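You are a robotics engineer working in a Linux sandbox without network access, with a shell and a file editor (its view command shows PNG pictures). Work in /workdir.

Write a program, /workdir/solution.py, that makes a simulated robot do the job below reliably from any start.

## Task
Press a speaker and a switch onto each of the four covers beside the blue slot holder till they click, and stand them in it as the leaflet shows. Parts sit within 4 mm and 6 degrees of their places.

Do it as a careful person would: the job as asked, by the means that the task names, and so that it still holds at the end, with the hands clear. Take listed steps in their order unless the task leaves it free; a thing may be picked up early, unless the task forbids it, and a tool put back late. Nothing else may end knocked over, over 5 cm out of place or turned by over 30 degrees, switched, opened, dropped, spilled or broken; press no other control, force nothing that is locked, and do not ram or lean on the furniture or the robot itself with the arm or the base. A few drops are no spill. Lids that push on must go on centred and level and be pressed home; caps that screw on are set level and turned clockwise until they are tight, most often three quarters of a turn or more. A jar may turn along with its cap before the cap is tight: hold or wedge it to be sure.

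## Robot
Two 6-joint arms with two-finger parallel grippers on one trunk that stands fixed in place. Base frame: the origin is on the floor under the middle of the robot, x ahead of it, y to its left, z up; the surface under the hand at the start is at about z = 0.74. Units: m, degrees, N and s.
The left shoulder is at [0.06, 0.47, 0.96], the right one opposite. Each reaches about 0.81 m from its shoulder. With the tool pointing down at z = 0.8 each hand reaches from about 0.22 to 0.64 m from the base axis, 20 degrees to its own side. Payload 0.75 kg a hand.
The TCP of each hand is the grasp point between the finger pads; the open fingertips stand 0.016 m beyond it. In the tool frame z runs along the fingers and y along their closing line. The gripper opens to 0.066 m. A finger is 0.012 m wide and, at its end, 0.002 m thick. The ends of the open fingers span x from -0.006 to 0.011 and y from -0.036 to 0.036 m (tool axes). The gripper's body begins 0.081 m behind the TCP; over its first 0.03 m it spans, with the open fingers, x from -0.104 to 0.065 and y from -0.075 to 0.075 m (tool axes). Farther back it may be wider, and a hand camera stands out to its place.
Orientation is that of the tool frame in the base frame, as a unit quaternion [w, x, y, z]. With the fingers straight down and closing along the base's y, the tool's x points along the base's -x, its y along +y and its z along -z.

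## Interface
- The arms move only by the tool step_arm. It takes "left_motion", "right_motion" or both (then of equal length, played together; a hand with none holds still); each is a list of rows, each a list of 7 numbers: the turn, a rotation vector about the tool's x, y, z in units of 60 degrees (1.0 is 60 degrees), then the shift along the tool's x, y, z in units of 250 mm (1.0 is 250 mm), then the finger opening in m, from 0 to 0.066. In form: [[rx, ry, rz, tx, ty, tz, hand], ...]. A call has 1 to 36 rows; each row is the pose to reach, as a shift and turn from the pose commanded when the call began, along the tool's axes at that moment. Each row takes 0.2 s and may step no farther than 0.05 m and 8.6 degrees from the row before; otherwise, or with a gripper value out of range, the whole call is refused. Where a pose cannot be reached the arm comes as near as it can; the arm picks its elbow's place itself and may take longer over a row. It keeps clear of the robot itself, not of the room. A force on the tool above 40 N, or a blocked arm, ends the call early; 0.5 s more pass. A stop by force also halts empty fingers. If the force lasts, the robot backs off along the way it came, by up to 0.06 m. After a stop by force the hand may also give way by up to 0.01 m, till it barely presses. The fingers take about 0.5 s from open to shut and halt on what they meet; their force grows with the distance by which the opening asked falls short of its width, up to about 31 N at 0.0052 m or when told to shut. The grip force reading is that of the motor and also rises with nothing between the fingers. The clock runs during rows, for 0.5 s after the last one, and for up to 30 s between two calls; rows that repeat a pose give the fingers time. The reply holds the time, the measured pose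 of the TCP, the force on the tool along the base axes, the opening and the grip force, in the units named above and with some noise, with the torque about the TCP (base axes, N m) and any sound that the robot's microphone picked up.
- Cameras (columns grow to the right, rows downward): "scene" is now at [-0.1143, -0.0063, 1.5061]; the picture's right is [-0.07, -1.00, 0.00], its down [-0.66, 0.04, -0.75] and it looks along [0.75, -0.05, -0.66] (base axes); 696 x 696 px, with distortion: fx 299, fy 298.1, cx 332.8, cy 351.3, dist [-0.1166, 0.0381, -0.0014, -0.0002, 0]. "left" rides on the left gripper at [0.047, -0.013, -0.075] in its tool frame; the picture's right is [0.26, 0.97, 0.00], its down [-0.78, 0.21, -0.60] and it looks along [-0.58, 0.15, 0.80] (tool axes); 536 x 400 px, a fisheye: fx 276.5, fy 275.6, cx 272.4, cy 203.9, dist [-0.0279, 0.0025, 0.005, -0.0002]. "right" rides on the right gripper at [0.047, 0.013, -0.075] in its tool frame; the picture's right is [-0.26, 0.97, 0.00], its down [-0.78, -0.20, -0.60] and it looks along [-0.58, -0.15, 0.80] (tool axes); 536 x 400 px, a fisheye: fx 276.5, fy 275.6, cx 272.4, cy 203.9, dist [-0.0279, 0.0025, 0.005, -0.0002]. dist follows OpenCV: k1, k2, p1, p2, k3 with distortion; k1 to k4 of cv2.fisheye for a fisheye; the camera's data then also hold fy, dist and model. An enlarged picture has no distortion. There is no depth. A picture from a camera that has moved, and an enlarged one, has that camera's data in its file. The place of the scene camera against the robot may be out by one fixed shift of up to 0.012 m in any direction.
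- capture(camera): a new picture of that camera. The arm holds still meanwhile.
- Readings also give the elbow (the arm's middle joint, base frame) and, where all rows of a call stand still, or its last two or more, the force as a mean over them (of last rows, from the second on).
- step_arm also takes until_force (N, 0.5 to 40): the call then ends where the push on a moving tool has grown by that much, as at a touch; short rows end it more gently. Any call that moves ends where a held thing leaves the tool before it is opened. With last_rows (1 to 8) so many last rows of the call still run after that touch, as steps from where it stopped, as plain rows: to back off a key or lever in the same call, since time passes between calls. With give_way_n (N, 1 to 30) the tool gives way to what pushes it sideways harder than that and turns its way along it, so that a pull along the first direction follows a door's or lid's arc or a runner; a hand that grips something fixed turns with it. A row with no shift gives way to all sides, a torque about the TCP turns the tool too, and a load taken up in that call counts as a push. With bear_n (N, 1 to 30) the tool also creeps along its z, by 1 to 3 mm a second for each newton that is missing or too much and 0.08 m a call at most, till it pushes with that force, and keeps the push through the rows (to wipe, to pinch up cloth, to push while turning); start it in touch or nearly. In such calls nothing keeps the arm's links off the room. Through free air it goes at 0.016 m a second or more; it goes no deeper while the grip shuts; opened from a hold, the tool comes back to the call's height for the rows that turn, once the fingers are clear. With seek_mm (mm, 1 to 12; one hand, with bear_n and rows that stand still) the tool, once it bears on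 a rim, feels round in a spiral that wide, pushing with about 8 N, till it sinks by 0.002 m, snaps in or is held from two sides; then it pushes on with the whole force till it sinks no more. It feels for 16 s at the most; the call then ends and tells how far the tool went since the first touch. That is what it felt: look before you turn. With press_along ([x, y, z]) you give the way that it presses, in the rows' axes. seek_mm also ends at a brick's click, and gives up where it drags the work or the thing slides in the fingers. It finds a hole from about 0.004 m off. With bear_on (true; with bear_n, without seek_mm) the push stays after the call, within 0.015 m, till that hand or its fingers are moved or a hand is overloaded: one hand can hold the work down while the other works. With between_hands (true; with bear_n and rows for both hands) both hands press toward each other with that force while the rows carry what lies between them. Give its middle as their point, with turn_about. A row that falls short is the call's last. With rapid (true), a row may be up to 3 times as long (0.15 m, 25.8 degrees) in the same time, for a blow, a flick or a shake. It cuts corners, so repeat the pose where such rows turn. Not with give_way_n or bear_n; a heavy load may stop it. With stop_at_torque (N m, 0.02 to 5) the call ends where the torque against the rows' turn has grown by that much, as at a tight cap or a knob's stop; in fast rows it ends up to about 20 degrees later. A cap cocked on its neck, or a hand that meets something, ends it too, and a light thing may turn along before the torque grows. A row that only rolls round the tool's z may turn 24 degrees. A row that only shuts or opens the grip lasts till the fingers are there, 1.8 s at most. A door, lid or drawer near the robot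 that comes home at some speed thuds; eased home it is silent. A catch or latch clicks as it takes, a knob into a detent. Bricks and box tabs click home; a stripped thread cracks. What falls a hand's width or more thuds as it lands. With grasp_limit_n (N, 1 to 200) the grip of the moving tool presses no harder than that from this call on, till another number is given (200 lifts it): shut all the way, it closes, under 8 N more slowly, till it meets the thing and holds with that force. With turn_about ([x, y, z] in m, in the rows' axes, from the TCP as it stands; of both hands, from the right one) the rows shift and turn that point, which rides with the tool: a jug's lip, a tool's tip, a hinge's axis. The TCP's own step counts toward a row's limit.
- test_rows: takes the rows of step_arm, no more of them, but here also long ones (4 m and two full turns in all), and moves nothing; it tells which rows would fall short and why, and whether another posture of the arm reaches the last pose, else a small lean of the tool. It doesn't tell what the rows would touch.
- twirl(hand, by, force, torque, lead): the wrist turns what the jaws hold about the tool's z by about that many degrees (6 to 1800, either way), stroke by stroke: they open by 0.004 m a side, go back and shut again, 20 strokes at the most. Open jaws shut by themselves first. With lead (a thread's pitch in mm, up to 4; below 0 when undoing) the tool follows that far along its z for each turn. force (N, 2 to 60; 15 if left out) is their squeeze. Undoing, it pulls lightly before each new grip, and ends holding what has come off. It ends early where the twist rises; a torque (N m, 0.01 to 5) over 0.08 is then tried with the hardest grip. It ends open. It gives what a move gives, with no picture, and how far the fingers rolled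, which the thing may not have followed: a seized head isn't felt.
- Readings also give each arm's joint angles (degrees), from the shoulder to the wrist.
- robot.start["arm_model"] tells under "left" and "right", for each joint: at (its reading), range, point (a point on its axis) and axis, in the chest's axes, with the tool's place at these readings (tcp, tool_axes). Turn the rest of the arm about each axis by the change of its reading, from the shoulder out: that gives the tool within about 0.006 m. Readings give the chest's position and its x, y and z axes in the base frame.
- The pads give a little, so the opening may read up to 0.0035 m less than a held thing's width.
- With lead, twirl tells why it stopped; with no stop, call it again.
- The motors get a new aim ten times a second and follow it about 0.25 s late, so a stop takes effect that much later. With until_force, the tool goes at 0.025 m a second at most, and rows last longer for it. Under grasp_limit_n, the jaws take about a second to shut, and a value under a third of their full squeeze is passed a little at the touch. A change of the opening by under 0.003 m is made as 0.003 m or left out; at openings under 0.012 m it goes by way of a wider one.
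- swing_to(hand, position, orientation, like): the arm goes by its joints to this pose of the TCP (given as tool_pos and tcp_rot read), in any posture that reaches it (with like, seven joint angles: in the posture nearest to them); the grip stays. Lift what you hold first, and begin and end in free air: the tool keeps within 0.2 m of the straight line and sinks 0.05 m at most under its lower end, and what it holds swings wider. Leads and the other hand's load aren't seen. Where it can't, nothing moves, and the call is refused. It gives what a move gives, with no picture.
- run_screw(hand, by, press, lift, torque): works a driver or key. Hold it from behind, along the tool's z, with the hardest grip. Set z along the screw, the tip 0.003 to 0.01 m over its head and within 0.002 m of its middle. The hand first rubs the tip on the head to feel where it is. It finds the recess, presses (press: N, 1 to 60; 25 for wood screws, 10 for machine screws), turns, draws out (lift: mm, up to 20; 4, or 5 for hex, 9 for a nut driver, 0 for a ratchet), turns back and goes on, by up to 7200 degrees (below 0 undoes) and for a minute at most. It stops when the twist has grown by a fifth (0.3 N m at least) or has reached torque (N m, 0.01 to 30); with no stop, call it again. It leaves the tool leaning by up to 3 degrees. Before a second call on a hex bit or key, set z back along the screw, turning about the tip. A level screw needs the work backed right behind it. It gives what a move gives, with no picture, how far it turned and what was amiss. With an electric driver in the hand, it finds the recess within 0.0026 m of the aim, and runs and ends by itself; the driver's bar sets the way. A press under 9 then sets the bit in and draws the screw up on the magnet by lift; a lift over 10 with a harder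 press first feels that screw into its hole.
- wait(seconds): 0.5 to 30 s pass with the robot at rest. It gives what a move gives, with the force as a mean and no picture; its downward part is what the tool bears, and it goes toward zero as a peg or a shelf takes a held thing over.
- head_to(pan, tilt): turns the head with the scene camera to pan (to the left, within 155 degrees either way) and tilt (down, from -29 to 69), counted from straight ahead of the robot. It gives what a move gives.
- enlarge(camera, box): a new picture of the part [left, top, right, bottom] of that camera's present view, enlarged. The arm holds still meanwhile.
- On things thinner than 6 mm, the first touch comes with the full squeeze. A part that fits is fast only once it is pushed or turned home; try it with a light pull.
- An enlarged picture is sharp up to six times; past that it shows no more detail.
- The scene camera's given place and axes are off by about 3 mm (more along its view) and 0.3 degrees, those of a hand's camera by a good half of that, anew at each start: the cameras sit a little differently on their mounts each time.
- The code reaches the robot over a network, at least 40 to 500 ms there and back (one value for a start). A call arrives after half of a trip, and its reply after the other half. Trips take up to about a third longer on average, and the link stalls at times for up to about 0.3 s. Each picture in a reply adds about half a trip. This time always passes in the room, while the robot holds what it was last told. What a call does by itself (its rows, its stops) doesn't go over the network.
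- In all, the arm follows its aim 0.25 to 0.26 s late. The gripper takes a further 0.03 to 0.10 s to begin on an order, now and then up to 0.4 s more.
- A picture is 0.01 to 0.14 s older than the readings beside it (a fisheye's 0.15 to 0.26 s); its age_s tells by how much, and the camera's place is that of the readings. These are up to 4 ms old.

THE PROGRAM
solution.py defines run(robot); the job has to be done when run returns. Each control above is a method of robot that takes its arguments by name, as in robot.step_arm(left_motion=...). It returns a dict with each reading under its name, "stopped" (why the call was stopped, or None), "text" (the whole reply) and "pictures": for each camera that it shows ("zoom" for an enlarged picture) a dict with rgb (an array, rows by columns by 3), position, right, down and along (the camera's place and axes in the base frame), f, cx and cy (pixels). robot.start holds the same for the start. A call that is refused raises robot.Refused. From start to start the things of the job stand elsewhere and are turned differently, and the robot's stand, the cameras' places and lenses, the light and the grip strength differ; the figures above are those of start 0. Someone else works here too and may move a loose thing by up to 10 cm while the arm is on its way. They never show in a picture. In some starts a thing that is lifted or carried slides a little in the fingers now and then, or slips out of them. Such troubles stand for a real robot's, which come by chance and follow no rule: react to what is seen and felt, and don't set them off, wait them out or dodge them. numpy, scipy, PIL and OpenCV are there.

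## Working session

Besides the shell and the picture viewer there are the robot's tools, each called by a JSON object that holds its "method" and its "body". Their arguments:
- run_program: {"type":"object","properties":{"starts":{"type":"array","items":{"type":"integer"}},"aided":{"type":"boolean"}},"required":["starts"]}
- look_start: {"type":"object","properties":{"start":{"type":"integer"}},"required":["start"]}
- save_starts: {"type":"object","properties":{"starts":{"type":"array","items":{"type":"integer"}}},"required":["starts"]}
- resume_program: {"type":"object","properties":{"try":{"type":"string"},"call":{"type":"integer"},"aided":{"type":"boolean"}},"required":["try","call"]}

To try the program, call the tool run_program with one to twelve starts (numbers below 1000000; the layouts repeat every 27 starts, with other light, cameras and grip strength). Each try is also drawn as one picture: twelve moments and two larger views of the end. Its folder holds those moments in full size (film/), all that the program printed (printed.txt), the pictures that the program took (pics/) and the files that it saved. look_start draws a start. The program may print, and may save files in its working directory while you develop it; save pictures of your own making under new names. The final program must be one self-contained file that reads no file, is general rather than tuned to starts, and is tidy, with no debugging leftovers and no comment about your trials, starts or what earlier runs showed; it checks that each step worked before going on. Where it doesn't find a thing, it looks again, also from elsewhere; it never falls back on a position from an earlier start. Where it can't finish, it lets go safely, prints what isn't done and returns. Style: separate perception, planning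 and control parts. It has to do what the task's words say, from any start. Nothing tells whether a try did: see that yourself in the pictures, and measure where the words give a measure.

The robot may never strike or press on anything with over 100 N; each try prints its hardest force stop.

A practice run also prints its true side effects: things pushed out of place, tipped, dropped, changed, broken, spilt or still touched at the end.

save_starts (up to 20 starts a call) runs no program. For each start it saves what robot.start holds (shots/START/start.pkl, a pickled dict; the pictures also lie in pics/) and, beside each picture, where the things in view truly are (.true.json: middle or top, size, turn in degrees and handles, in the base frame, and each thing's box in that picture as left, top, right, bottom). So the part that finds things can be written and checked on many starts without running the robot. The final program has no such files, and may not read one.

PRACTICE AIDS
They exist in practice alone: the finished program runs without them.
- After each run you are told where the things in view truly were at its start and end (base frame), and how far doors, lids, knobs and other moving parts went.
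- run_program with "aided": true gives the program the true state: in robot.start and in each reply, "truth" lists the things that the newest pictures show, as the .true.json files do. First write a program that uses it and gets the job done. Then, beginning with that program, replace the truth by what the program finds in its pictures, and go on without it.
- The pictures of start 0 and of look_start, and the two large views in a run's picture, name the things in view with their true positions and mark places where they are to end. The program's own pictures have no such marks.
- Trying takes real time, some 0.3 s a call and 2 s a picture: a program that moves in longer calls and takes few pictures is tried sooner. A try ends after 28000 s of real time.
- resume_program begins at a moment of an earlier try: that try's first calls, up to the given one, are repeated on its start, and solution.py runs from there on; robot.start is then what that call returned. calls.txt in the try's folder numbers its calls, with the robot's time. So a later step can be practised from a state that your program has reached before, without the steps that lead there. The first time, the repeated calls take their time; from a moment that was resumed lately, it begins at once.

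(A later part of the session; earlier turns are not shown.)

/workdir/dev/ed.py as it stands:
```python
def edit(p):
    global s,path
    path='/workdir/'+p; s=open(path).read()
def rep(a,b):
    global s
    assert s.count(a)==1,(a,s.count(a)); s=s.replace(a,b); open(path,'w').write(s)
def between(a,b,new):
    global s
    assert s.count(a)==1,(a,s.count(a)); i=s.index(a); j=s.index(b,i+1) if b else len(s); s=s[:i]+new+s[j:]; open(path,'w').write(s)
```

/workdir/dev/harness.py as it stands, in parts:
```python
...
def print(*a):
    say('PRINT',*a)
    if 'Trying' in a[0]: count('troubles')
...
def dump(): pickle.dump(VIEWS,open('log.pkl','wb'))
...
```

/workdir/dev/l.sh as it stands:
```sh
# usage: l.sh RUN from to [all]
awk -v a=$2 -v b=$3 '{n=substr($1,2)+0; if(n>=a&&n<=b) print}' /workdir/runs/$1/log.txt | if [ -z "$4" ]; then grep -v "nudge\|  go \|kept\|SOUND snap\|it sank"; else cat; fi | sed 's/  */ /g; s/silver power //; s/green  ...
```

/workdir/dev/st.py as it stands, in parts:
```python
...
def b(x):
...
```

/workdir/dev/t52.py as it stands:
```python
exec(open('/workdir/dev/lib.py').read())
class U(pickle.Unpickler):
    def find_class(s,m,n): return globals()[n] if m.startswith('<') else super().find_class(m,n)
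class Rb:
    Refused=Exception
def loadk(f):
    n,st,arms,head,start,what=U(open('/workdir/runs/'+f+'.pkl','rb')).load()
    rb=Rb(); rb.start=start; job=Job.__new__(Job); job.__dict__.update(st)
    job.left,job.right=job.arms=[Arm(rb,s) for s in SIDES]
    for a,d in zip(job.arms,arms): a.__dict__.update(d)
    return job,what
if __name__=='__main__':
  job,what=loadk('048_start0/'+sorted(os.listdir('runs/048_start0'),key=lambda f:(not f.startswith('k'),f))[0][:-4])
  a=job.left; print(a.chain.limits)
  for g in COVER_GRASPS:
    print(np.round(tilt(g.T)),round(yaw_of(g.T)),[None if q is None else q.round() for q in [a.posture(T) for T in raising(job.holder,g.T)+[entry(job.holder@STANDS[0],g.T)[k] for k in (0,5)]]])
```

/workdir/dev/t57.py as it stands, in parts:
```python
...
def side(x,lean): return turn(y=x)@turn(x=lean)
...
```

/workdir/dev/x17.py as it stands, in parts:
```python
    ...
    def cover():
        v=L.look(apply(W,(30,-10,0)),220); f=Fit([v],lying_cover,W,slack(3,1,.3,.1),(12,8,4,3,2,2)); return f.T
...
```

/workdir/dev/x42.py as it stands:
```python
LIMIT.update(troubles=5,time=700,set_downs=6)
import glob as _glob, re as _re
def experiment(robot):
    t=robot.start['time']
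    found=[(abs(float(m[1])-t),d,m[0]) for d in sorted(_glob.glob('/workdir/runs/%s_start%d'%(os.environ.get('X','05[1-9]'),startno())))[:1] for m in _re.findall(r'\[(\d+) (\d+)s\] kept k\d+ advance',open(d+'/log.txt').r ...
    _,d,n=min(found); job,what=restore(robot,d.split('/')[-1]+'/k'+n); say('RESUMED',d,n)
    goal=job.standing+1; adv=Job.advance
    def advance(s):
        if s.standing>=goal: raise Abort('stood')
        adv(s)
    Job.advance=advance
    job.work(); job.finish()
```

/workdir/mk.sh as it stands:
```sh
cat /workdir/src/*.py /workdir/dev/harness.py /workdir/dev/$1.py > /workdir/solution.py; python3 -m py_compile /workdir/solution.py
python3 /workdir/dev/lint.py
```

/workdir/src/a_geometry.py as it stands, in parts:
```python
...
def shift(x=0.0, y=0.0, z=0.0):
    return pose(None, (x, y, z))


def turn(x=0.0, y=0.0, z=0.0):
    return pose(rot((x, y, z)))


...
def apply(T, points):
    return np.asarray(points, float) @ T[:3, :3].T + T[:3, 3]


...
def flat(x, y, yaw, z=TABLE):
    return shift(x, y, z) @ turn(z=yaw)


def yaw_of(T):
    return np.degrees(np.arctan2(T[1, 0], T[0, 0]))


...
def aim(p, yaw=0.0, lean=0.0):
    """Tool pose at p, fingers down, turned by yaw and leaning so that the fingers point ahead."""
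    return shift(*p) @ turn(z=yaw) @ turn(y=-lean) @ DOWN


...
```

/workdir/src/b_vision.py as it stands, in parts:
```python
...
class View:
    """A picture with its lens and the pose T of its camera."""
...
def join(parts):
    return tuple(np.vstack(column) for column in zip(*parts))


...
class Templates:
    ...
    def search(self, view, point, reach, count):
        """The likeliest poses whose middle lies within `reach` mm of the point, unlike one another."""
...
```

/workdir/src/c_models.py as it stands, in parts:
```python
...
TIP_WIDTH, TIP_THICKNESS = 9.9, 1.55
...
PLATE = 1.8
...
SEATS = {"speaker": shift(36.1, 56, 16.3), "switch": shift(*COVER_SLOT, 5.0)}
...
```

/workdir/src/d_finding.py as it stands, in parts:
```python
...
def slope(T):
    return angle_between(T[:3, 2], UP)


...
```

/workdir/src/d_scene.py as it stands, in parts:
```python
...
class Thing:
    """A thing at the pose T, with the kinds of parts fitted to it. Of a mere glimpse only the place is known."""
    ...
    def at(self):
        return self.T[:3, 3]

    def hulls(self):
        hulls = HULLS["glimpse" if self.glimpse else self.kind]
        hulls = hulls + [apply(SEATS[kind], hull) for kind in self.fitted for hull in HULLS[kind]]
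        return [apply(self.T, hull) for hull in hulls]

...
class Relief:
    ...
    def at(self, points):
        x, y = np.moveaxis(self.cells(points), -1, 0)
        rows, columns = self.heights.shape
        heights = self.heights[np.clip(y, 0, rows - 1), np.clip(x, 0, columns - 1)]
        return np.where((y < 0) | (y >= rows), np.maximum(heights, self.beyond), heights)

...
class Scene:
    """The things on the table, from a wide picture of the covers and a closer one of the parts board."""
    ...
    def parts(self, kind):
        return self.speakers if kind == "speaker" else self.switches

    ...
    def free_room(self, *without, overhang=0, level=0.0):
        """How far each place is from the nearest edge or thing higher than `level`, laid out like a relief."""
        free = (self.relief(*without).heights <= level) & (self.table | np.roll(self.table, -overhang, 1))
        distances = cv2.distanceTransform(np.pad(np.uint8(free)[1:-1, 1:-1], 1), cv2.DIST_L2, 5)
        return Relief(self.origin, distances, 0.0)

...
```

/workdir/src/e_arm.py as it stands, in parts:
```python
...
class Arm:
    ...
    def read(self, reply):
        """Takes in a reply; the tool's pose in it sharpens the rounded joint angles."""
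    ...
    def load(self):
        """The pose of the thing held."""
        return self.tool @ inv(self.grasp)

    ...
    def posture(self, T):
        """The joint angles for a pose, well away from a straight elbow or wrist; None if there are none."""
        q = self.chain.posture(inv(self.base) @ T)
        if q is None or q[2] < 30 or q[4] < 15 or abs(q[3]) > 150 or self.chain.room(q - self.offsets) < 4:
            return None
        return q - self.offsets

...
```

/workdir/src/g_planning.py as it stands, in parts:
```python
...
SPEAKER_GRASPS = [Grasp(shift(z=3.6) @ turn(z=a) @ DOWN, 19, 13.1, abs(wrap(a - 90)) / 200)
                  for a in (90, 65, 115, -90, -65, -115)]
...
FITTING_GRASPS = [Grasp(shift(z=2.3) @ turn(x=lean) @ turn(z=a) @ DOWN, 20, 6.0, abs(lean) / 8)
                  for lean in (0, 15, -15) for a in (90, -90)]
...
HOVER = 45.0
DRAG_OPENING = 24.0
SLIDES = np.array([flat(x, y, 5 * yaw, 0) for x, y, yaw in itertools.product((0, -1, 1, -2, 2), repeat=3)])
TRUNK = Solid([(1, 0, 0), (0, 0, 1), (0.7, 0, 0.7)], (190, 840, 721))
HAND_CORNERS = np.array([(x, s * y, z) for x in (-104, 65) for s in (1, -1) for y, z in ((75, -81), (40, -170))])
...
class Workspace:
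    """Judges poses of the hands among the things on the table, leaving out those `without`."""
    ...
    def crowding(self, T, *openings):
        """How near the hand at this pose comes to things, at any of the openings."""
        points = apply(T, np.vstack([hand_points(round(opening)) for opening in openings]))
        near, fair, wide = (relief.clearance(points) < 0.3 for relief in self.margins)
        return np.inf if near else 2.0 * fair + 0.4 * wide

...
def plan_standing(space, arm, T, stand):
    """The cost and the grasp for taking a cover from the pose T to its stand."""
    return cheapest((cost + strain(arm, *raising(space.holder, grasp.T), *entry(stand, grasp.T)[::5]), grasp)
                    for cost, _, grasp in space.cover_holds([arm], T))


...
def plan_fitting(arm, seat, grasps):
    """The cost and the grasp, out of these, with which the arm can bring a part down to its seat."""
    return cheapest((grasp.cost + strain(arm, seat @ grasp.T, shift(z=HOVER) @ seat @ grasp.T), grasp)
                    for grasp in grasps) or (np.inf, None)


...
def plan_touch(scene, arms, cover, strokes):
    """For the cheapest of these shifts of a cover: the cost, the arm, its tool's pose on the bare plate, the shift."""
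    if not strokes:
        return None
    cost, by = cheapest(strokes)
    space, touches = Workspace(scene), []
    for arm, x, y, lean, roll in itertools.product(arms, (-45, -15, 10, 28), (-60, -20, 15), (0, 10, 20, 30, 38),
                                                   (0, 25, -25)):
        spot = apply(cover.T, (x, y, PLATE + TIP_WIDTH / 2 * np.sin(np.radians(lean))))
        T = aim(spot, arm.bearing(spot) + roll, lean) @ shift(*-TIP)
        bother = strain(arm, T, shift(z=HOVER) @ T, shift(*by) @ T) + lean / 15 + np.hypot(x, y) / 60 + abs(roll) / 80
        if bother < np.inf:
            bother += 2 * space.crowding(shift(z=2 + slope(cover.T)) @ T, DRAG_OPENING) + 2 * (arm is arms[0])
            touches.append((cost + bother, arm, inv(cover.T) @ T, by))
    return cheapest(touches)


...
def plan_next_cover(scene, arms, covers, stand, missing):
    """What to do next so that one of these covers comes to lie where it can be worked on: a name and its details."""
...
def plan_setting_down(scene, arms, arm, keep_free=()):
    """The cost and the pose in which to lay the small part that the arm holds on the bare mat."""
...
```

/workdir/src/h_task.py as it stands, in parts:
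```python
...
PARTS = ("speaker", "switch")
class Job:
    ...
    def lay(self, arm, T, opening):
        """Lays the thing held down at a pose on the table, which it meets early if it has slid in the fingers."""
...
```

```bash
cd /workdir && cat > dev/mklay.py <<'E'
exec(open('/workdir/dev/st.py').read())
import re
out={}
for d in sorted(glob.glob('runs/049_start*')+glob.glob('runs/051_start*')+glob.glob('runs/054_start*')):
    run=d.split('/')[-1]; s=int(run.split('start')[1])%27
    log=open(d+'/log.txt').read(); k=int(re.search(r'kept k(\d+) advance',log)[1])
    n=min(int(m) for m in re.findall(r'\[(\d+) \d+s\] SURVEY',log) if int(m)>k)
    out[s]=(run,k,n)
print(len(out),out); json.dump(out,open('dev/lay.json','w'))
E
python3 dev/mklay.py
cat > dev/sim.py <<'E'
exec(open('/workdir/dev/st.py').read())
LAY={int(k):v for k,v in json.load(open('/workdir/dev/lay.json')).items()}
def fresh(s):
    run,k,n=LAY[s]; job,_=loadk('%s/k%d'%(run,k)); job.__dict__.pop('fitted',None)
    L=pickle.load(open('/workdir/runs/%s/log.pkl'%run,'rb')); V={}
    for m in (n-1,n):
        d=L[m]; v=View(dict(d['data'],rgb=cv2.imread('/workdir/runs/%s/v%d.png'%(run,m))[:,:,::-1])); v.T=d['T']; V[m]=v
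    job.wide,job.close=V[n-1],V[n]; job.scene=Scene(V[n-1],V[n],job.holder,0); job.standing=0; job.current=None
    return job
def disturb(job,rng,thing):
    sc=job.scene; free=sc.free_room(thing); pts=np.vstack(thing.hulls())
    for _ in range(60):
        by=apply(turn(z=rng.uniform(0,360)),(rng.uniform(30,100),0,0))
        if free.at(pts+by).min()>4: thing.T=shift(*by)@thing.T; return by
def simulate(s,seed):
    job=fresh(s); sc=job.scene; rng=np.random.default_rng(1000*seed+s); log=[]; cur=None
    when=rng.integers(0,5) if seed else -1; t0=time.process_time(); worst=0
    def noisy(T): return flat(*(T[:2,3]+rng.normal(0,1.5,2)+(-1.5,0)),yaw_of(T)+rng.normal(0,1))
    for step in range(30):
        if job.standing==4: return 'OK',log,worst
        if step==when:
            things=sc.covers*2+[p for p in sc.switches if p.at[2]<747]; th=things[rng.integers(len(things))]; by=disturb(job,rng,th); log.append('MOVED %s %s'%(th.kind,b(th.at)))
        covers=[job.current] if job.fitted else sc.covers; t=time.process_time()
        try: what,thing,*how=plan_next_cover(sc,job.arms,covers,job.next_stand,job.missing)
        except Trouble as e: return 'FAIL',log+[str(e),b(covers)],worst
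        worst=max(worst,time.process_time()-t)
        if what=='drag': thing.T=noisy(shift(*how[2])@thing.T); log.append('drag'+how[0].side[0])
        elif what=='clear':
            arm=job.arms[int(thing.at[1]<0)]; arm.held=thing; thing.glimpse=False; arm.grasp=(FITTING_GRASPS if thing.kind=='switch' else SPEAKER_GRASPS)[0].T; arm.opening=6
            p=plan_setting_down(sc,job.arms,arm,how); arm.held=None
            if p is None: return 'FAIL',log+['no room to set down'],worst
            thing.T=p[1]; thing.glimpse=True; log.append('clear')
        elif what=='put aside': thing.T=noisy(how[0]); log.append('aside')
        else:
            if how[1]: thing.T=noisy(how[0])
            job.current=thing; log.append(('carry' if how[1] else 'stay')+('' if job.missing else '*')+(b(thing.T) if VERB else ''))
            if job.missing:
                for kind in PARTS:
                    P=sc.parts(kind)
                    if P: P.remove(min(P,key=lambda p:np.linalg.norm(p.at[:2]-(350,60))))
                    if min(plan_fitting(a,thing.T@SEATS[kind],SPEAKER_GRASPS if kind=='speaker' else FITTING_GRASPS)[0] for a in job.arms)>12: log.append('HARD-'+kind)
                thing.fitted=list(PARTS)
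            else:
                p=plan_standing(Workspace(sc,thing),job.left,thing.T,job.next_stand)
                if p is None: log.append('NOSTAND'); continue
                log[-1]+='%.0f'%p[0]; sc.covers.remove(thing); sc.fixed.append(Thing('cover',job.next_stand,SEATS)); job.standing+=1; job.current=None
    return 'LOOP',log,worst
VERB=False
if __name__=='__main__':
    S=eval(sys.argv[1]); seeds=eval(sys.argv[2]); VERB=len(sys.argv)>3
    for seed in seeds:
        for s in S:
            r,log,w=simulate(s,seed); print(s,seed,r,'%.1fs'%w,' '.join(log),flush=True)
E
export OMP_NUM_THREADS=1; (python3 dev/sim.py "range(0,27,2)" "[0]" > /tmp/s0.txt 2>&1 & python3 dev/sim.py "range(1,27,2)" "[0]" > /tmp/s1.txt 2>&1; wait); sort -n /tmp/s0.txt /tmp/s1.txt | cut -c1-220
```

```text
27 {10: ('049_start10', 37, 39), 11: ('049_start11', 39, 41), 12: ('049_start12', 39, 41), 13: ('049_start13', 39, 41), 14: ('049_start14', 39, 41), 15: ('051_start42', 39, 41), 16: ('049_start16', 39, 41), 17: ('049_start17', 39, 41), 18: ('049_start18', 39, 41), 19: ('049_start19', 39, 41), 8: ('054_start35', 37, 39), 9: ('051_start36', 39, 41), 0: ('051_start27', 39, 41), 1: ('051_start28', 39, 41), 2: ('051_start29', 39, 41), 3: ('051_start30', 37, 39), 20: ('054_start20', 39, 41), 21: ('054_start21', 39, 41), 22: ('054_start22', 37, 39), 23: ('054_start23', 39, 41), 24: ('054_start24', 39, 41), 25: ('054_start25', 39, 41), 26: ('054_start26', 39, 41), 4: ('054_start31', 39, 41), 5: ('054_start32', 39, 41), 6: ('054_start33', 37, 39), 7: ('054_start34', 37, 39)}
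0 0 OK 1.2s carry stay*2 carry stay*1 dragr carry stay*1 dragr carry stay*1
1 0 OK 1.4s clear carry stay*2 carry stay*1 dragr carry stay*1 dragr carry stay*1
2 0 OK 1.4s carry stay*2 carry stay*1 carry stay*1 dragr carry stay*1
3 0 OK 1.5s carry stay*0 carry stay*1 dragr carry stay*1 dragl carry stay*1
4 0 OK 1.3s carry stay*2 carry stay*2 carry stay*2 dragr carry stay*2
5 0 OK 1.4s carry stay*2 carry stay*1 dragr carry stay*1 dragr carry stay*1
6 0 OK 1.9s carry stay*0 carry stay*0 carry stay*0 carry stay*2
7 0 OK 1.4s carry stay*1 carry stay*1 carry stay*1 dragr carry stay*1
8 0 OK 1.7s carry stay*1 carry stay*1 carry stay*1 dragr carry stay*1
9 0 OK 1.8s carry carry*2 carry stay*3 carry stay*3 dragr carry stay*2
10 0 OK 1.5s carry stay*0 carry stay*1 carry stay*1 dragr carry stay*0
11 0 OK 1.5s carry stay*2 carry stay*1 carry stay*1 dragr carry stay*1
12 0 OK 1.4s carry stay*2 carry stay*1 carry stay*1 dragr carry stay*1
13 0 OK 1.4s carry stay*2 carry stay*1 carry stay*1 dragr carry stay*1
14 0 OK 1.3s carry stay*3 carry stay*2 carry stay*2 carry stay*2
15 0 OK 2.1s clear carry stay*2 carry stay*1 carry stay*1 dragr carry stay*1
16 0 OK 1.4s carry stay*3 carry stay*2 carry stay*2 dragr carry stay*1
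17 0 OK 2.1s carry stay*3 carry stay*2 carry stay*2 dragr carry stay*2
18 0 OK 1.4s carry stay*3 carry stay*2 carry stay*2 carry stay*2
19 0 OK 1.6s carry stay*0 carry stay*1 carry stay*1 dragr carry stay*1
20 0 OK 2.7s clear carry stay*4 carry stay*2 carry stay*2 dragr carry stay*2
21 0 OK 1.4s carry stay*2 carry stay*1 dragr carry stay*1 dragr carry stay*1
22 0 FAIL 1.6s carry stay*1 carry stay*1 carry stay*1 no cover can be brought to where both hands reach (cover<[591.3   7.  740. ] 174>)
23 0 FAIL 1.8s clear carry no cover can be brought to where both hands reach (cover<[354.3 -99.7 740. ] 79>)
24 0 OK 2.3s carry stay*3 carry stay*3 carry stay*3 carry stay*1
25 0 OK 1.5s carry stay*2 carry stay*1 carry stay*1 dragr carry stay*1
26 0 OK 1.6s carry stay*3 carry stay*1 carry stay*1 dragr carry stay*1
```

```bash
cd /workdir && cp -r src src_054 && python3 - <<'E'
exec(open('/workdir/dev/ed.py').read())
edit('src/e_arm.py')
rep("abs(q[3]) > 150","abs(q[3]) > 162")
edit('src/g_planning.py')
rep('''    """For the cheapest of these shifts of a cover: the cost, the arm, its tool's pose on the bare plate, the shift."""''','''    """For the cheapest of these shifts of a cover: the cost, the arm, its tool's pose on the cover, the shift."""''')
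between('''    for arm, x, y, lean, roll in itertools.product(arms, (-45''','''        T = aim(spot''','''    for arm, (x, y, z), lean, roll in itertools.product(arms, TOUCHES, (0, 10, 20, 30, 38, 45), (0, 25, -25)):
        spot = apply(cover.T, (x, y, z + TIP_WIDTH / 2 * np.sin(np.radians(lean))))
''')
rep("bother += 2 * space.crowding(shift(z=2 + slope(cover.T)) @ T, DRAG_OPENING) + 2 * (arm is arms[0])","bother += 2 * space.crowding(shift(z=2 + slope(cover.T)) @ T, DRAG_OPENING) + 2 * (arm is arms[0]) + z / 5")
rep("DRAG_OPENING = 24.0\n","DRAG_OPENING = 24.0\nTOUCHES = [(x, y, PLATE) for x in (-45, -15, 10, 28) for y in (-60, -20, 15)] + [(x, 47, 18.5) for x in (-35, -16)]\n")
E
sed -n '/^def plan_touch/,/^def plan_dragging/p' src/g_planning.py; python3 dev/sim.py "[22,23]" "[0]" v
```

```text
def plan_touch(scene, arms, cover, strokes):
    """For the cheapest of these shifts of a cover: the cost, the arm, its tool's pose on the cover, the shift."""
    if not strokes:
        return None
    cost, by = cheapest(strokes)
    space, touches = Workspace(scene), []
    for arm, (x, y, z), lean, roll in itertools.product(arms, TOUCHES, (0, 10, 20, 30, 38, 45), (0, 25, -25)):
        spot = apply(cover.T, (x, y, z + TIP_WIDTH / 2 * np.sin(np.radians(lean))))
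        T = aim(spot, arm.bearing(spot) + roll, lean) @ shift(*-TIP)
        bother = strain(arm, T, shift(z=HOVER) @ T, shift(*by) @ T) + lean / 15 + np.hypot(x, y) / 60 + abs(roll) / 80
        if bother < np.inf:
            bother += 2 * space.crowding(shift(z=2 + slope(cover.T)) @ T, DRAG_OPENING) + 2 * (arm is arms[0]) + z / 5
            touches.append((cost + bother, arm, inv(cover.T) @ T, by))
    return cheapest(touches)


def plan_dragging(scene, arms, cover):
22 0 OK 1.6s carry<[351.4 -41.8 740. ] 88> stay*<[351.4 -41.8 740. ] 88>1 carry<[352.6 -42.8 740. ] 88> stay*<[352.6 -42.8 740. ] 88>1 carry<[354.9 -43.1 740. ] 89> stay*<[354.9 -43.1 740. ] 89>1 dragr carry<[356.7 -43.7 740. ] 91> stay*<[356.7 -43.7 740. ] 91>1
23 0 OK 1.8s clear carry<[354.3 -99.7 740. ] 79> carry*<[ 350.  -124.4  740. ] -12>3 carry<[354.9 -99.1 740. ] 80> carry*<[ 354.7 -124.6  740. ] -10>3 carry<[353.  -97.7 740. ] 79> stay*<[353.  -97.7 740. ] 79>5 dragr carry<[353.  -99.6 740. ] 79> stay*<[353.  -99.6 740. ] 79>6
```

```bash
cd /workdir && export OMP_NUM_THREADS=1; cp -r src /tmp/srcA; (nohup python3 dev/sim.py "range(27)" "[1,2,3]" > /tmp/s0.txt 2>&1 &) ; sh mk.sh x42
```

```text
no attribute part size 1071
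no attribute self LEVEL 1123
no attribute self CLUTTER 1221
no attribute scene LEVEL 1232
no attribute part shape 1072
no attribute self LEVEL 1219
```

{"method": "resume_program", "body": {"try": "runs/054_start22", "call": 356}}

```text
start 22: the program ran to its end; ended at 709 s after 62 calls; force stops 0; side effects: wj switch1 is still touched; picture: runs/055_start22/film.png
truly, at the start (base frame, m): bare safe cover middle [0.388, -0.035, 0.749], turned -97.0 degrees; bare safe cover middle [0.413, -0.197, 0.749], turned 79.0 degrees; bare safe cover middle [0.598, 0.007, 0.749], turned 175.0 degrees; bare safe cover middle [0.661, -0.17, 0.749], turned 80.0 degrees; green safe speaker middle [0.412, 0.214, 0.756], turned -91.0 degrees; silver power switch middle [0.37, 0.215, 0.757], turned -91.0 degrees; green safe speaker middle [0.412, 0.178, 0.756], turned -91.0 degrees; silver power switch middle [0.31, 0.211, 0.743], turned 58.0 degrees; green safe speaker middle [0.411, 0.142, 0.756], turned -91.0 degrees; silver power switch middle [0.312, 0.165, 0.743], turned -44.0 degrees; green safe speaker middle [0.41, 0.106, 0.756], turned -91.0 degrees; silver power switch middle [0.307, 0.109, 0.743], turned -18.0 degrees; white parts board middle [0.389, 0.161, 0.747], turned -91.0 degrees; grey tray middle [0.415, 0.355, 0.751], turned -90.0 degrees
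truly, at the end (base frame, m): bare safe cover middle [0.626, 0.162, 0.821], turned -90.0 degrees; bare safe cover middle [0.581, 0.16, 0.821], turned -90.0 degrees; bare safe cover middle [0.359, -0.044, 0.749], turned 90.0 degrees; bare safe cover middle [0.536, 0.16, 0.821], turned -90.0 degrees; green safe speaker middle [0.303, -0.008, 0.758], turned 90.0 degrees; silver power switch middle [0.536, 0.115, 0.813], turned -90.0 degrees; green safe speaker middle [0.542, 0.124, 0.878], turned -90.0 degrees; silver power switch middle [0.377, 0.02, 0.794], turned 90.0 degrees; green safe speaker middle [0.587, 0.124, 0.878], turned -90.0 degrees; silver power switch middle [0.581, 0.115, 0.813], turned -90.0 degrees; green safe speaker middle [0.632, 0.126, 0.878], turned -90.0 degrees; silver power switch middle [0.626, 0.117, 0.813], turned -90.0 degrees; white parts board middle [0.389, 0.161, 0.747], turned -91.0 degrees; green circuit board middle [0.535, -0.417, 0.752], turned -90.0 degrees; red door shell middle [0.535, -0.584, 0.748], turned -90.0 degrees; grey tray middle [0.415, 0.355, 0.751], turned -90.0 degrees
```

```bash
cd /workdir && W=200 sh dev/l.sh 055_start22 356 420 | grep -v "settle\|pushed" | head -70; grep PRINT runs/055_start22/log.txt; cat /tmp/s0.txt | cut -c1-200
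```

```text
[356 0s] RESUMED /workdir/runs/054_start22 356
[358 0s] SURVEY 3 [] (cover<[591.3 7. 740. ] 174>) (board<[383.3 161.1 740. ] -91>) speakers [407. 215. 753.] switches [305. 213. 745.]
[358 0s] plan_next_cover -> (drag cover<[591.3 7. 740. ] 174> right <[-7.8 49.8 35.4] 18> [-61.3 -51.4 0. ]) cpu 0.1
[358 0s] DRAG_COVER cover<[591.3 7. 740. ] 174> right <[-7.8 49.8 35.4] 18> [-61.3 -51.4 0. ]
[360 594s] fit 360 lying_cover 0.89 118 off [-0.1 -1.4 0.2 -0.2 -0.1 0.4]
[362 598s] approach right 4 4 calls 2 err [0.2 0.4 0.2] own 
[368 607s] SURVEY 3 [] (cover<[540.4 -38.4 740. ] 178>) (board<[383.3 161.1 740. ] -91>) speakers [407. 215. 753.] switches [305. 213. 745.]
[368 607s] plan_next_cover -> (bring cover<[540.4 -38.4 740. ] 178> <[355. -45. 740.] 90> right G(w34.4 o54 t23 c0.9)) cpu 0.5
[368 607s] TAKE_COVER right cover<[540.4 -38.4 740. ] 178> G(w34.4 o54 t23 c0.9)
[371 614s] fit 371 lying_cover 0.98 122 off [-0.6 0.2 -1.7 0.1 -0.1 -0.3]
[373 617s] approach right 2.50 1.50 calls 2 err [0.8 0.5 1.2] own 
[373 617s] TAKE right cover<[541.1 -38.7 738.3] 177> G(w34.4 o54 t23 c0.9) 200
[374 619s] grip right (0, 200) -> 34.30 sag [-0. 0.3 0.2]
[376 620s] fit 376 raised 0.87 98 off [ 0.2 0.2 1. 0.3 0.3 -0.1]
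[376 620s] LAY right <[355. -45. 740.] 90> 54
[379 629s] approach right 3 8 calls 2 err [-1.2 -0.4 1.3] own [-0.4 1.2 1.3]
[380 630s] grip right (54,) -> 54.30 sag [0.1 0.3 0.1]
[382 631s] fit 382 lying_cover 0.86 116 off [-0.6 1.2 0.2 0. 0. -0.1]
[382 631s] FIT_PART cover<[353.8 -45.6 740.2] 89> speaker
[382 631s] plan_picking -> (0.31 left G(w13.1 o19 t0 c0.0) fit) cpu 0.0
[384 635s] COME_TO left speaker<[406.9 214.5 752.7] -87> G(w13.1 o19 t0 c0.0)
[386 639s] fit 386 speaker 0.52 96 off [-1.2 -0.3 -0.9 -0. 0.3 -2.9]
[388 640s] fit 388 speaker 0.45 78 off [ 0.1 -0.2 0.3 0.2 0.2 0.1]
[389 643s] approach left 1.20 0.90 calls 1 err [ 0.9 -0.3 0.1] own 
[389 643s] TAKE left speaker<[406.3 215.5 752.2] -90> G(w13.1 o19 t0 c0.0) 15
[390 644s] grip left (0, 15) -> 13.10 sag [0.1 0.1 0.1]
[392 647s] grip left (0,) -> 12.90 sag [ 0.8 -0.6 1.9]
[394 653s] fit 394 speaker 0.57 78 off [ 0.1 -0.7 0.4 -0.2 -0.8 -0.1]
[395 653s] fit 395 lying_cover 0.99 122 off [ 1.1 0.6 -1. 0. -0.1 0.4]
[398 659s] approach left 0.80 2.50 calls 2 err [ 0.5 -0.5 -0.5] own [-0.5 -0.5 -0.5]
[400 662s] PUSH left True
[401 663s] grip left (24.9,) -> 24.80 sag [-0.2 -0.2 0.1]
[403 665s] FIT_PART -> True cpu 0.7
[403 665s] FIT_PART cover<[353.2 -44.5 739.3] 90> switch
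[403 665s] EXAMINE switch<[305.3 213.3 745. ] 0>
[407 671s] find switch 405 407 0.71 447 [-0.76 -1.04 -2.95] z [0.56 0.83 0.01] yaw 176 tilt 89 knob 1.28
[407 671s] FIND_KNOB switch<[302.9 209.8 743.5] 176> 1.28
[407 671s] EXAMINE -> True cpu 7.9
[407 671s] plan_picking -> (2.92 left G(w26.5 o35 t99 c0.6) hand over) cpu 0.9
[407 671s] COME_TO left switch<[302.9 209.8 743.5] 176> G(w26.5 o35 t99 c0.6)
[409 683s] fit 409 switch 0.68 212 off [-1.3 -0.5 0.4 0.5 -0.5 1.8] tilt 90
[411 687s] fit 411 switch 0.67 204 off [ 0.2 -0.5 -0.5 -0.4 -0.2 -0.4] tilt 90
[414 695s] approach left 1.20 0.90 calls 3 err [0.1 0.2 0.4] own 
[414 695s] TAKE left switch<[302. 210.3 742.5] -10> G(w26.5 o35 t99 c0.6) 15
[415 696s] grip left (0, 15) -> 26.90 sag [-0.4 -0.2 0.1]
[417 698s] fit 417 switch 0.67 191 off [ 0.3 -0.2 0.3 -1.9 -0.1 -0.3] tilt 91
[417 698s] HAND_OVER left <[370. 25. 790.] 88> G(w6 o20 t0 c0.0)
[418 709s] PRINT ABORT time
[418 709s] END cpu 24.63
[418 709s] PRINT ABORT time
0 1 OK 1.4s carry MOVED cover [ 412.7 -275.5  740. ] stay*2 carry stay*1 dragr carry stay*1 dragr carry stay*1
1 1 OK 1.5s clear carry stay*2 carry MOVED cover [683.3 -78.8 740. ] stay*1 dragr carry stay*1 dragr carry stay*1
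2 1 OK 1.5s carry stay*2 carry MOVED cover [621.4 -54.7 740. ] stay*1 carry stay*1 dragr carry stay*1
3 1 OK 1.3s carry MOVED cover [ 405.3 -198.2  740. ] stay*0 carry stay*1 dragr carry stay*1 dragl carry stay*1
4 1 OK 1.1s carry stay*2 carry MOVED cover [ 387.8 -111.2  740. ] carry*1 carry stay*2 dragr carry stay*2
5 1 OK 1.2s carry stay*2 MOVED cover [ 426.8 -160.   740. ] carry stay*1 dragr carry stay*1 dragr carry stay*1
6 1 OK 2.0s carry stay*0 MOVED cover [554.3 -77.2 740. ] carry stay*0 carry stay*0 carry stay*1
7 1 OK 1.4s MOVED cover [586.3  16.1 740. ] carry stay*1 carry stay*1 carry stay*1 dragr carry stay*1
8 1 OK 1.3s carry MOVED cover [ 535.7 -191.4  740. ] stay*1 carry stay*1 dragr carry stay*1 dragr carry stay*1
9 1 OK 1.6s carry carry*2 carry MOVED cover [388.  -99.7 740. ] carry*2 carry stay*2 dragr carry stay*2
10 1 OK 1.4s carry stay*0 carry MOVED cover [ 602.6 -173.2  740. ] stay*1 carry stay*1 dragr carry stay*0
11 1 OK 1.3s carry MOVED cover [ 660.1 -282.8  740. ] stay*2 carry stay*1 dragr carry stay*1 dragr carry stay*1
12 1 OK 1.4s carry stay*2 carry MOVED cover [ 580.8 -330.7  740. ] stay*1 carry stay*1 dragr carry stay*1
13 1 OK 1.3s MOVED cover [ 520.5 -301.3  740. ] carry stay*2 carry stay*1 carry stay*1 dragr carry stay*1
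14 1 OK 1.2s carry stay*3 MOVED cover [ 622.7 -319.8  740. ] carry stay*2 carry stay*2 carry stay*2
15 1 OK 1.9s clear carry MOVED cover [ 629.1 -304.4  740. ] stay*2 carry stay*1 carry stay*1 dragr carry stay*1
16 1 OK 1.2s carry stay*3 carry MOVED cover [ 615.1 -101.8  740. ] stay*2 carry stay*2 dragr carry stay*1
17 1 OK 1.8s carry stay*3 carry stay*2 MOVED switch [333.2   4.2 745. ] carry stay*2 dragr carry stay*1
18 1 OK 1.1s carry stay*3 carry stay*2 MOVED cover [ 337.9 -294.2  740. ] carry stay*2 carry stay*2
19 1 OK 1.3s carry MOVED cover [ 606.4 -213.6  740. ] stay*0 carry stay*1 carry stay*1 dragr carry stay*1
20 1 OK 2.5s clear carry stay*3 carry MOVED cover [ 524.6 -135.4  740. ] stay*3 carry stay*2 carry stay*2
21 1 OK 1.3s MOVED cover [ 585.4 -299.6  740. ] carry stay*2 carry stay*1 carry stay*1 dragr carry stay*1
22 1 FAIL 1.6s carry stay*1 carry stay*1 MOVED cover [624.5 -13.4 740. ] carry stay*1 no cover can be brought to where both hands reach (cover<[624.5 -13.4 740. ] 174>)
23 1 OK 1.6s clear MOVED cover [ 620. -162.  740.] carry carry*3 carry carry*3 carry stay*6 dragr carry stay*5
24 1 OK 1.4s carry stay*3 MOVED cover [ 525.1 -119.5  740. ] carry stay*3 carry stay*3 carry stay*1
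25 1 OK 1.3s carry stay*2 carry MOVED cover [ 645.4 -257.6  740. ] stay*1 carry stay*1 dragr carry stay*1
26 1 OK 1.3s carry stay*2 carry MOVED cover [541.8 -59.  740. ] stay*1 carry stay*1 dragr carry stay*1
0 2 OK 1.3s carry MOVED cover [563.6 -62.4 740. ] stay*2 carry stay*1 dragr carry stay*1 dragr carry stay*1
1 2 OK 1.4s MOVED cover [434.6 -54.8 740. ] clear carry stay*2 carry stay*1 dragr carry stay*1 dragr carry stay*1
2 2 OK 1.4s carry stay*2 carry stay*1 MOVED switch [301.8 232.7 745. ] carry stay*1 dragr carry stay*1
3 2 OK 1.3s carry stay*0 carry MOVED cover [580.9  57.2 740. ] stay*1 dragr carry stay*1 dragl carry stay*1
4 2 OK 1.1s carry stay*2 carry MOVED cover [ 322.5 -275.8  740. ] stay*2 carry stay*2 dragr carry stay*2
5 2 OK 1.2s carry MOVED cover [ 586.8 -276.2  740. ] stay*2 carry stay*1 carry stay*1 dragr carry stay*1
6 2 OK 2.1s MOVED switch [277.7 144.4 745. ] carry stay*0 carry stay*0 carry stay*0 carry stay*2
7 2 OK 1.5s carry MOVED switch [257.3  83.2 744.5] stay*1 carry stay*1 carry stay*1 dragr carry stay*1
8 2 OK 1.6s carry stay*1 carry MOVED switch [375.2 250.9 745. ] stay*1 carry stay*1 dragr carry stay*1
9 2 OK 1.6s carry carry*2 carry stay*3 MOVED cover [ 577.4 -134.8  740. ] carry stay*2 dragr carry stay*2
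10 2 OK 1.5s carry stay*0 carry MOVED cover [375.7   1.4 740. ] stay*3 carry stay*1 dragr carry stay*0
11 2 OK 1.4s carry stay*2 carry MOVED cover [ 620.3 -296.1  740. ] stay*1 carry stay*1 dragr carry stay*1
12 2 OK 1.4s carry stay*2 carry stay*1 MOVED cover [ 574.5 -239.1  740. ] carry stay*1 dragr carry stay*1
13 2 OK 1.3s carry stay*2 MOVED cover [ 559.2 -291.5  740. ] carry stay*1 carry stay*1 dragr carry stay*1
14 2 OK 1.1s carry MOVED switch [257.9  -4.1 745. ] stay*3 carry stay*2 carry stay*2 carry stay*2
15 2 OK 1.7s clear carry stay*2 MOVED cover [670.7 -49.8 740. ] carry stay*1 carry stay*1 dragr carry stay*1
16 2 OK 1.3s carry MOVED switch [273.9 119.4 745. ] stay*3 carry stay*2 carry stay*2 dragr carry stay*1
17 2 OK 1.9s carry stay*2 MOVED switch [383.2 -14.7 745. ] clear carry stay*2 carry stay*1 dragr carry stay*1
18 2 OK 1.2s carry MOVED cover [ 381.7 -229.5  740. ] stay*3 carry stay*2 carry stay*2 carry stay*2
19 2 OK 1.4s carry MOVED cover [ 629.8 -276.1  740. ] stay*0 carry stay*1 carry stay*1 dragr carry stay*1
20 2 OK 2.4s MOVED cover [ 353.2 -362.5  740. ] clear carry stay*3 carry stay*3 carry stay*2 dragr dragr dragr carry stay*2
21 2 OK 1.3s carry stay*2 carry MOVED cover [ 541.1 -210.2  740. ] stay*1 carry stay*1 dragr carry stay*1
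22 2 FAIL 1.5s carry stay*1 carry MOVED cover [688.9  -0.  740. ] stay*1 carry stay*1 no cover can be brought to where both hands reach (cover<[688.9  -0.  740. ] 174>)
23 2 OK 1.6s clear carry MOVED cover [ 387.5 -126.6  740. ] carry*3 carry carry*3 carry stay*6 dragr carry stay*6
24 2 OK 1.6s carry MOVED cover [ 519.3 -305.8  740. ] stay*3 carry stay*3 carry stay*3 carry stay*1
25 2 OK 1.3s carry stay*2 MOVED switch [297.7 235.4 745. ] carry stay*1 carry stay*1 dragr carry stay*1
26 2 OK 1.3s carry stay*3 carry stay*1 MOVED cover [ 569.5 -234.7  740. ] carry stay*1 dragr carry stay*1
0 3 OK 1.3s carry stay*2 carry MOVED cover [416.3 -99.8 740. ] carry*1 dragr carry stay*1 dragr carry stay*1
1 3 OK 1.5s clear MOVED switch [310.4 190.9 745. ] carry stay*2 carry stay*1 dragr carry stay*1 dragr carry stay*1
2 3 OK 1.3s carry stay*2 MOVED cover [ 434.5 -178.2  740. ] carry stay*1 carry stay*1 dragr carry stay*1
3 3 OK 1.3s carry stay*0 carry stay*1 MOVED cover [ 529.3 -136.3  740. ] carry stay*1 dragl carry stay*1
4 3 OK 1.2s carry MOVED switch [252.3 176.7 745. ] stay*2 carry stay*2 carry stay*2 dragr carry stay*2
5 3 OK 1.3s carry stay*2 MOVED cover [ 431.7 -294.7  740. ] carry stay*1 dragr carry stay*1 dragr carry stay*1
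6 3 OK 1.9s MOVED cover [ 332.8 -187.   740. ] carry stay*0 carry stay*0 carry stay*0 carry stay*2
7 3 OK 1.4s carry stay*1 carry stay*0 MOVED cover [512.8 -31.7 740. ] carry stay*1 dragr carry stay*1
8 3 OK 1.5s carry stay*1 carry MOVED switch [279.8 247.7 745. ] stay*1 carry stay*1 dragr carry stay*1
9 3 OK 1.7s carry MOVED switch [310.5  66.1 745. ] carry*2 carry stay*3 carry stay*2 dragr carry stay*2
10 3 OK 1.5s carry stay*0 carry stay*1 MOVED cover [ 666.5 -226.2  740. ] carry stay*1 dragr carry stay*0
11 3 OK 1.3s carry stay*2 carry stay*1 MOVED cover [535.3 -68.6 740. ] carry stay*1 dragr carry stay*1
12 3 OK 1.4s carry stay*2 carry MOVED cover [662.5 -60.5 740. ] stay*1 carry stay*1 dragr carry stay*1
13 3 OK 1.2s carry stay*2 carry stay*1 MOVED cover [525.4 -85.5 740. ] carry stay*1 dragr carry stay*1
14 3 OK 1.1s carry MOVED cover [ 605.4 -291.3  740. ] stay*3 carry stay*2 carry stay*2 carry stay*2
15 3 OK 1.9s clear carry MOVED cover [ 451.2 -182.4  740. ] stay*2 carry stay*1 carry stay*1 dragr carry stay*1
16 3 OK 1.3s carry stay*3 carry MOVED switch [ 426.4 -112.5  745. ] stay*2 carry stay*1 dragr carry stay*1
17 3 OK 1.9s carry MOVED cover [ 568.8 -301.4  740. ] stay*3 carry stay*2 carry stay*2 dragr carry stay*2
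18 3 OK 1.2s carry stay*3 MOVED cover [ 395.4 -217.7  740. ] carry stay*2 carry stay*2 carry stay*2
19 3 OK 1.5s carry stay*0 carry stay*1 MOVED cover [537.9 -13.6 740. ] carry stay*1 dragr carry stay*1
20 3 OK 2.5s clear carry stay*3 MOVED switch [260.2 109.  745. ] carry stay*2 carry stay*2 dragr carry stay*2
21 3 OK 1.2s carry stay*2 MOVED cover [494.2 -34.8 740. ] carry stay*0 dragr carry stay*0 dragr carry stay*1
22 3 OK 1.3s carry stay*1 carry stay*1 MOVED cover [ 660.3 -261.7  740. ] carry stay*1 dragr carry stay*1
```

```bash
cd /workdir && sed -i "s/^    t=robot.start\['time'\]/    t=NOW[0]=robot.start['time']/" dev/x42.py; tail -4 /tmp/s0.txt | cut -c1-150; W=230 sh dev/l.sh 054_start24 270 520 | grep -v "settle\|pushed\|  fit\| fit \|approach" | head -120
```

```text
21 3 OK 1.2s carry stay*2 MOVED cover [494.2 -34.8 740. ] carry stay*0 dragr carry stay*0 dragr carry stay*1
22 3 OK 1.3s carry stay*1 carry stay*1 MOVED cover [ 660.3 -261.7  740. ] carry stay*1 dragr carry stay*1
23 3 OK 1.6s clear MOVED cover [ 392.2 -130.4  740. ] carry carry*3 carry carry*3 carry stay*6 dragr carry stay*6
24 3 OK 1.9s MOVED cover [ 361.2 -295.7  740. ] carry stay*4 carry stay*3 carry stay*2 carry stay*1
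[275 602s] PUSH right True
[276 603s] grip right (17.9,) -> 17.90 sag [ 0.1 -0.3 0.1]
[278 606s] FIT_PART -> True cpu 45.5
[282 611s] SURVEY 1 ['speaker', 'switch'] (cover<[ 581.4 -267.1 740. ] -89> cover<[548.6 -96.4 740. ] 174> cover<[298.9 -92.2 740. ] 79> cover<[650.3 59.9 740. ] -90>) (board<[318.7 66.5 740. ] -89>) speakers [253. -45. 759.] [342
[282 611s] plan_next_cover -> (bring cover<[298.9 -92.2 740. ] 79> <[298.9 -92.2 740. ] 79> None None) cpu 0.9
[282 611s] STAND_COVER cover<[298.9 -92.2 740. ] 79>
[282 611s] TAKE_COVER left cover<[298.9 -92.2 740. ] 79> G(w34.4 o54 t12 c0.5)
[287 626s] TAKE left cover<[299.4 -92.4 740.5] 79> G(w34.4 o54 t12 c0.5) 200
[288 628s] grip left (0, 200) -> 34.20 sag [ 0. -1. 0.7]
[291 635s] STOP stopped in row 13 (left hand): the held thing left the tool; the commanded pose is now the measured one
[291 635s] SOUND thud
[291 635s] PRINT Trying again: left arm: stopped in row 13 (left hand): the held thing left the tool; the commanded pose is now the measured one.
[291 635s] RECOVER
[294 639s] grip left (12.0,) -> 12.00 sag [-0.5 -0.1 0. ]
[298 648s] RESCUE cover<[337.6 -81.6 769.8] 15>
[308 666s] RESCUE -> True cpu 6.3
[312 677s] SURVEY 1 ['speaker', 'switch'] (cover<[ 581.4 -267.1 740. ] -89> cover<[ 363.7 -107.2 740. ] 28> cover<[548.6 -96.4 740. ] 174> cover<[650.3 59.8 740. ] -90>) (board<[318.7 66.5 740. ] -89>) speakers [369. -41. 759.] [3
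[312 677s] plan_next_cover -> (bring cover<[ 363.7 -107.2 740. ] 28> <[ 280. -100. 740.] 0> right G(w34.4 o54 t0 c0.0)) cpu 0.9
[312 677s] TAKE_COVER right cover<[ 363.7 -107.2 740. ] 28> G(w34.4 o54 t0 c0.0)
[317 691s] TAKE right cover<[ 363.3 -105.4 740.6] 28> G(w34.4 o54 t0 c0.0) 200
[318 693s] grip right (0, 200) -> 34.20 sag [-0.1 1. 0.6]
[320 695s] LAY right <[ 280. -100. 740.] 0> 54
[324 705s] grip right (54,) -> 54.20 sag [0.7 1.1 0.2]
[326 707s] STAND_COVER cover<[ 279.5 -101.4 740.9] 0>
[326 707s] TAKE_COVER left cover<[ 279.5 -101.4 740.9] 0> G(w34.4 o54 t0 c0.0)
[335 728s] TAKE left cover<[ 280.3 -102.6 741.8] 0> G(w34.4 o54 t0 c0.0) 200
[336 729s] grip left (0, 200) -> 34.10 sag [ 0.1 -0. 0.2]
[341 740s] LOWER_INTO left <[523.6 58.6 819.4] -90>
[347 752s] LOWER_INTO -> True cpu 0.0
[348 754s] grip left (54,) -> 54.10 sag [-0. -0.1 0.3]
[350 756s] MEASURE_STANDING
[353 762s] MEASURE_STANDING -> -0.14 cpu 0.1
[355 762s] SURVEY 2 [] (cover<[ 581.4 -267.1 740. ] -89> cover<[548.6 -96.4 740. ] 174> cover<[603.5 59.9 740. ] -90>) (board<[318.7 66.5 740. ] -89>) speakers [342. 12. 753.] [341. 121. 753.] switches [294. 62. 751.] [291. 98. 75
[355 762s] plan_next_cover -> (bring cover<[548.6 -96.4 740. ] 174> <[300. -90. 740.] 80> right G(w34.4 o54 t12 c0.5)) cpu 0.9
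[355 762s] TAKE_COVER right cover<[548.6 -96.4 740. ] 174> G(w34.4 o54 t12 c0.5)
[362 781s] TAKE right cover<[550. -93.4 740. ] 173> G(w34.4 o54 t12 c0.5) 200
[363 783s] grip right (0, 200) -> 34.10 sag [1.7 1.4 3.8]
[365 785s] LAY right <[300. -90. 740.] 80> 54
[369 800s] grip right (54,) -> 54.10 sag [ 0.9 0.3 -0. ]
[371 802s] FIT_PART cover<[302.4 -90.8 740.8] 79> speaker
[371 802s] plan_picking -> (0.43 left G(w13.1 o19 t0 c0.0) fit) cpu 0.0
[373 808s] COME_TO left speaker<[342. 12.4 752.7] -80> G(w13.1 o19 t0 c0.0)
[380 822s] TAKE left speaker<[340.4 12.3 752.4] -90> G(w13.1 o19 t0 c0.0) 15
[381 823s] grip left (0, 15) -> 13.10 sag [-0. 0.1 0.1]
[383 826s] grip left (0,) -> 13.00 sag [ 0.3 -0.4 2. ]
[391 843s] PUSH left True
[392 845s] grip left (25.0,) -> 25.00 sag [-0.1 0.1 0.4]
[394 848s] FIT_PART -> True cpu 0.6
[394 848s] FIT_PART cover<[302.3 -91.7 739.6] 79> switch
[394 848s] EXAMINE switch<[293.5 61.5 751. ] 0>
[398 855s] find switch 396 398 0.25 102 [-4.82 3.64 -7.27] z [ 0.23 -0.04 -0.97] yaw -177 tilt 166 knob 1.66
[402 867s] find switch 400 402 0.61 348 [-0.47 -0.95 -3.37] z [ 0.9 0.43 -0.01] yaw 36 tilt 90 knob 0.29
[402 867s] FIND_KNOB switch<[290.4 59.3 749.6] 36> 0.29
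[404 880s] EXAMINE -> True cpu 14.3
[404 880s] plan_picking -> None cpu 0.4
[404 880s] EXAMINE switch<[290.7 97.8 751. ] 0>
[408 892s] find switch 406 408 0.61 380 [-0.44 0.43 -3.43] z [ 0.89 -0.45 -0. ] yaw 43 tilt 90 knob 1.47
[408 892s] FIND_KNOB switch<[287.5 99.6 749.5] 43> 1.47
[408 892s] EXAMINE -> True cpu 5.9
[408 892s] plan_picking -> (9.66 left G(w13.8 o21 t90 c1.0) set down) cpu 0.3
[408 892s] COME_TO left switch<[287.5 99.6 749.5] 43> G(w13.8 o21 t90 c1.0)
[417 919s] TAKE left switch<[287. 99. 746.7] 17> G(w13.8 o21 t90 c1.0) 15
[418 920s] grip left (0, 15) -> 13.80 sag [-0.2 0.5 0.1]
[420 922s] SET_DOWN left ()
[420 922s] LAY left <[440. 148. 745.7] 0> 22.80
[424 939s] grip left (22.799999999999997,) -> 22.70 sag [-0.1 -0.7 0.6]
[425 941s] FIT_PART -> False cpu 28.1
[429 946s] SURVEY 2 ['speaker'] (cover<[ 581.4 -267.1 740. ] -89> cover<[302. -91.9 740. ] 79> cover<[603.4 60. 740. ] -90>) (board<[319.1 66.2 740. ] -89>) speakers [255. -45. 759.] [342. 121. 753.] switches [294. 61. 751.]
[429 946s] plan_next_cover -> (bring cover<[302. -91.9 740. ] 79> <[302. -91.9 740. ] 79> None None) cpu 0.6
[429 946s] FIT_PART cover<[302. -91.9 740. ] 79> switch
[429 946s] EXAMINE switch<[294.3 61.1 751. ] 0>
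[433 956s] find switch 431 433 0.20 94 [-11.01 -0.16 15.24] z [ 0.06 -0.17 -0.98] yaw -177 tilt 169 knob 0.01
[437 968s] find switch 435 437 0.60 349 [-0.26 -1.04 -3.73] z [ 0.9 0.44 -0.01] yaw 19 tilt 90 knob 0.31
[437 968s] FIND_KNOB switch<[291.3 58.7 749.5] 19> 0.31
[439 977s] EXAMINE -> True cpu 13.1
[439 977s] plan_picking -> None cpu 0.3
[439 977s] COME_TO left switch<[291.3 58.7 749.5] 19> G(w0 o0 t90 c0.0)
[449 1007s] FIT_PART -> False cpu 20.3
[453 1011s] SURVEY 2 ['speaker'] (cover<[ 581.4 -267.1 740. ] -89> cover<[302. -91.9 740. ] 79> cover<[603.4 60. 740. ] -90>) (board<[319.1 66.2 740. ] -89>) speakers [255. -45. 759.] [342. 121. 753.] switches [293. 59. 751.]
[453 1011s] plan_next_cover -> (bring cover<[302. -91.9 740. ] 79> <[302. -91.9 740. ] 79> None None) cpu 0.5
[453 1011s] FIT_PART cover<[302. -91.9 740. ] 79> switch
[453 1011s] EXAMINE switch<[293.4 59. 751. ] 0>
[457 1022s] find switch 455 457 0.46 286 [-0.58 -1.4 -4.79] z [0.87 0.5 0. ] yaw 133 tilt 89 knob 0.89
[461 1033s] find switch 459 461 0.15 74 [-1.76 -7.79 -8.95] z [-0.13 0.95 0.27] yaw -176 tilt 74 knob 0.00
[461 1033s] EXAMINE -> False cpu 10.5
[461 1033s] PRINT Trying again: no part can be picked.
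[461 1033s] RECOVER
[463 1041s] grip left (49.8,) -> 49.80 sag [ 0.1 0. -0.1]
[470 1051s] SURVEY 2 ['speaker'] (cover<[ 581.4 -267.1 740. ] -89> cover<[302. -91.9 740. ] 79> cover<[603.5 60. 740. ] -90>) (board<[319.1 66.2 740. ] -89>) speakers [255. -45. 759.] [342. 121. 753.] switches [293. 59. 751.]
[470 1051s] plan_next_cover -> (bring cover<[302. -91.9 740. ] 79> <[302. -91.9 740. ] 79> None None) cpu 0.6
[470 1051s] FIT_PART cover<[302. -91.9 740. ] 79> switch
[484 1083s] EXAMINE switch<[331.5 120.5 755. ] 0>
[488 1090s] find switch 486 488 0.20 85 [ 7.39 -5.55 10.34] z [0.58 0.81 0.03] yaw 143 tilt 88 knob 0.12
[492 1102s] find switch 490 492 0.19 96 [ 3.72 0.6 -13.19] z [ 0.14 0.56 -0.82] yaw 179 tilt 144 knob 0.33
[492 1102s] EXAMINE -> False cpu 11.8
[492 1102s] EXAMINE switch<[293.2 59.1 751. ] 0>
[496 1114s] find switch 494 496 0.23 95 [-10.4 3.29 14.89] z [ 0.01 -0.18 -0.98] yaw -178 tilt 169 knob 0.64
[500 1126s] find switch 498 500 0.16 77 [-4.55 -3.89 -7.5 ] z [-0.03 -0.42 -0.91] yaw 176 tilt 155 knob 1.54
[500 1126s] EXAMINE -> False cpu 11.2
[500 1126s] PRINT Trying again: no part can be picked.
[500 1126s] RECOVER
[502 1134s] grip left (49.8,) -> 49.80 sag [ 0.1 -0.1 0.3]
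[509 1144s] SURVEY 2 ['speaker'] (cover<[ 581.4 -267.1 740. ] -89> cover<[302. -91.9 740. ] 79> cover<[603.5 60. 740. ] -90>) (board<[319.1 66.2 740. ] -89>) speakers [255. -45. 759.] [342. 121. 753.] switches [293. 59. 751.]
[509 1144s] plan_next_cover -> (bring cover<[302. -91.9 740. ] 79> <[302. -91.9 740. ] 79> None None) cpu 0.6
[509 1144s] FIT_PART cover<[302. -91.9 740. ] 79> switch
```

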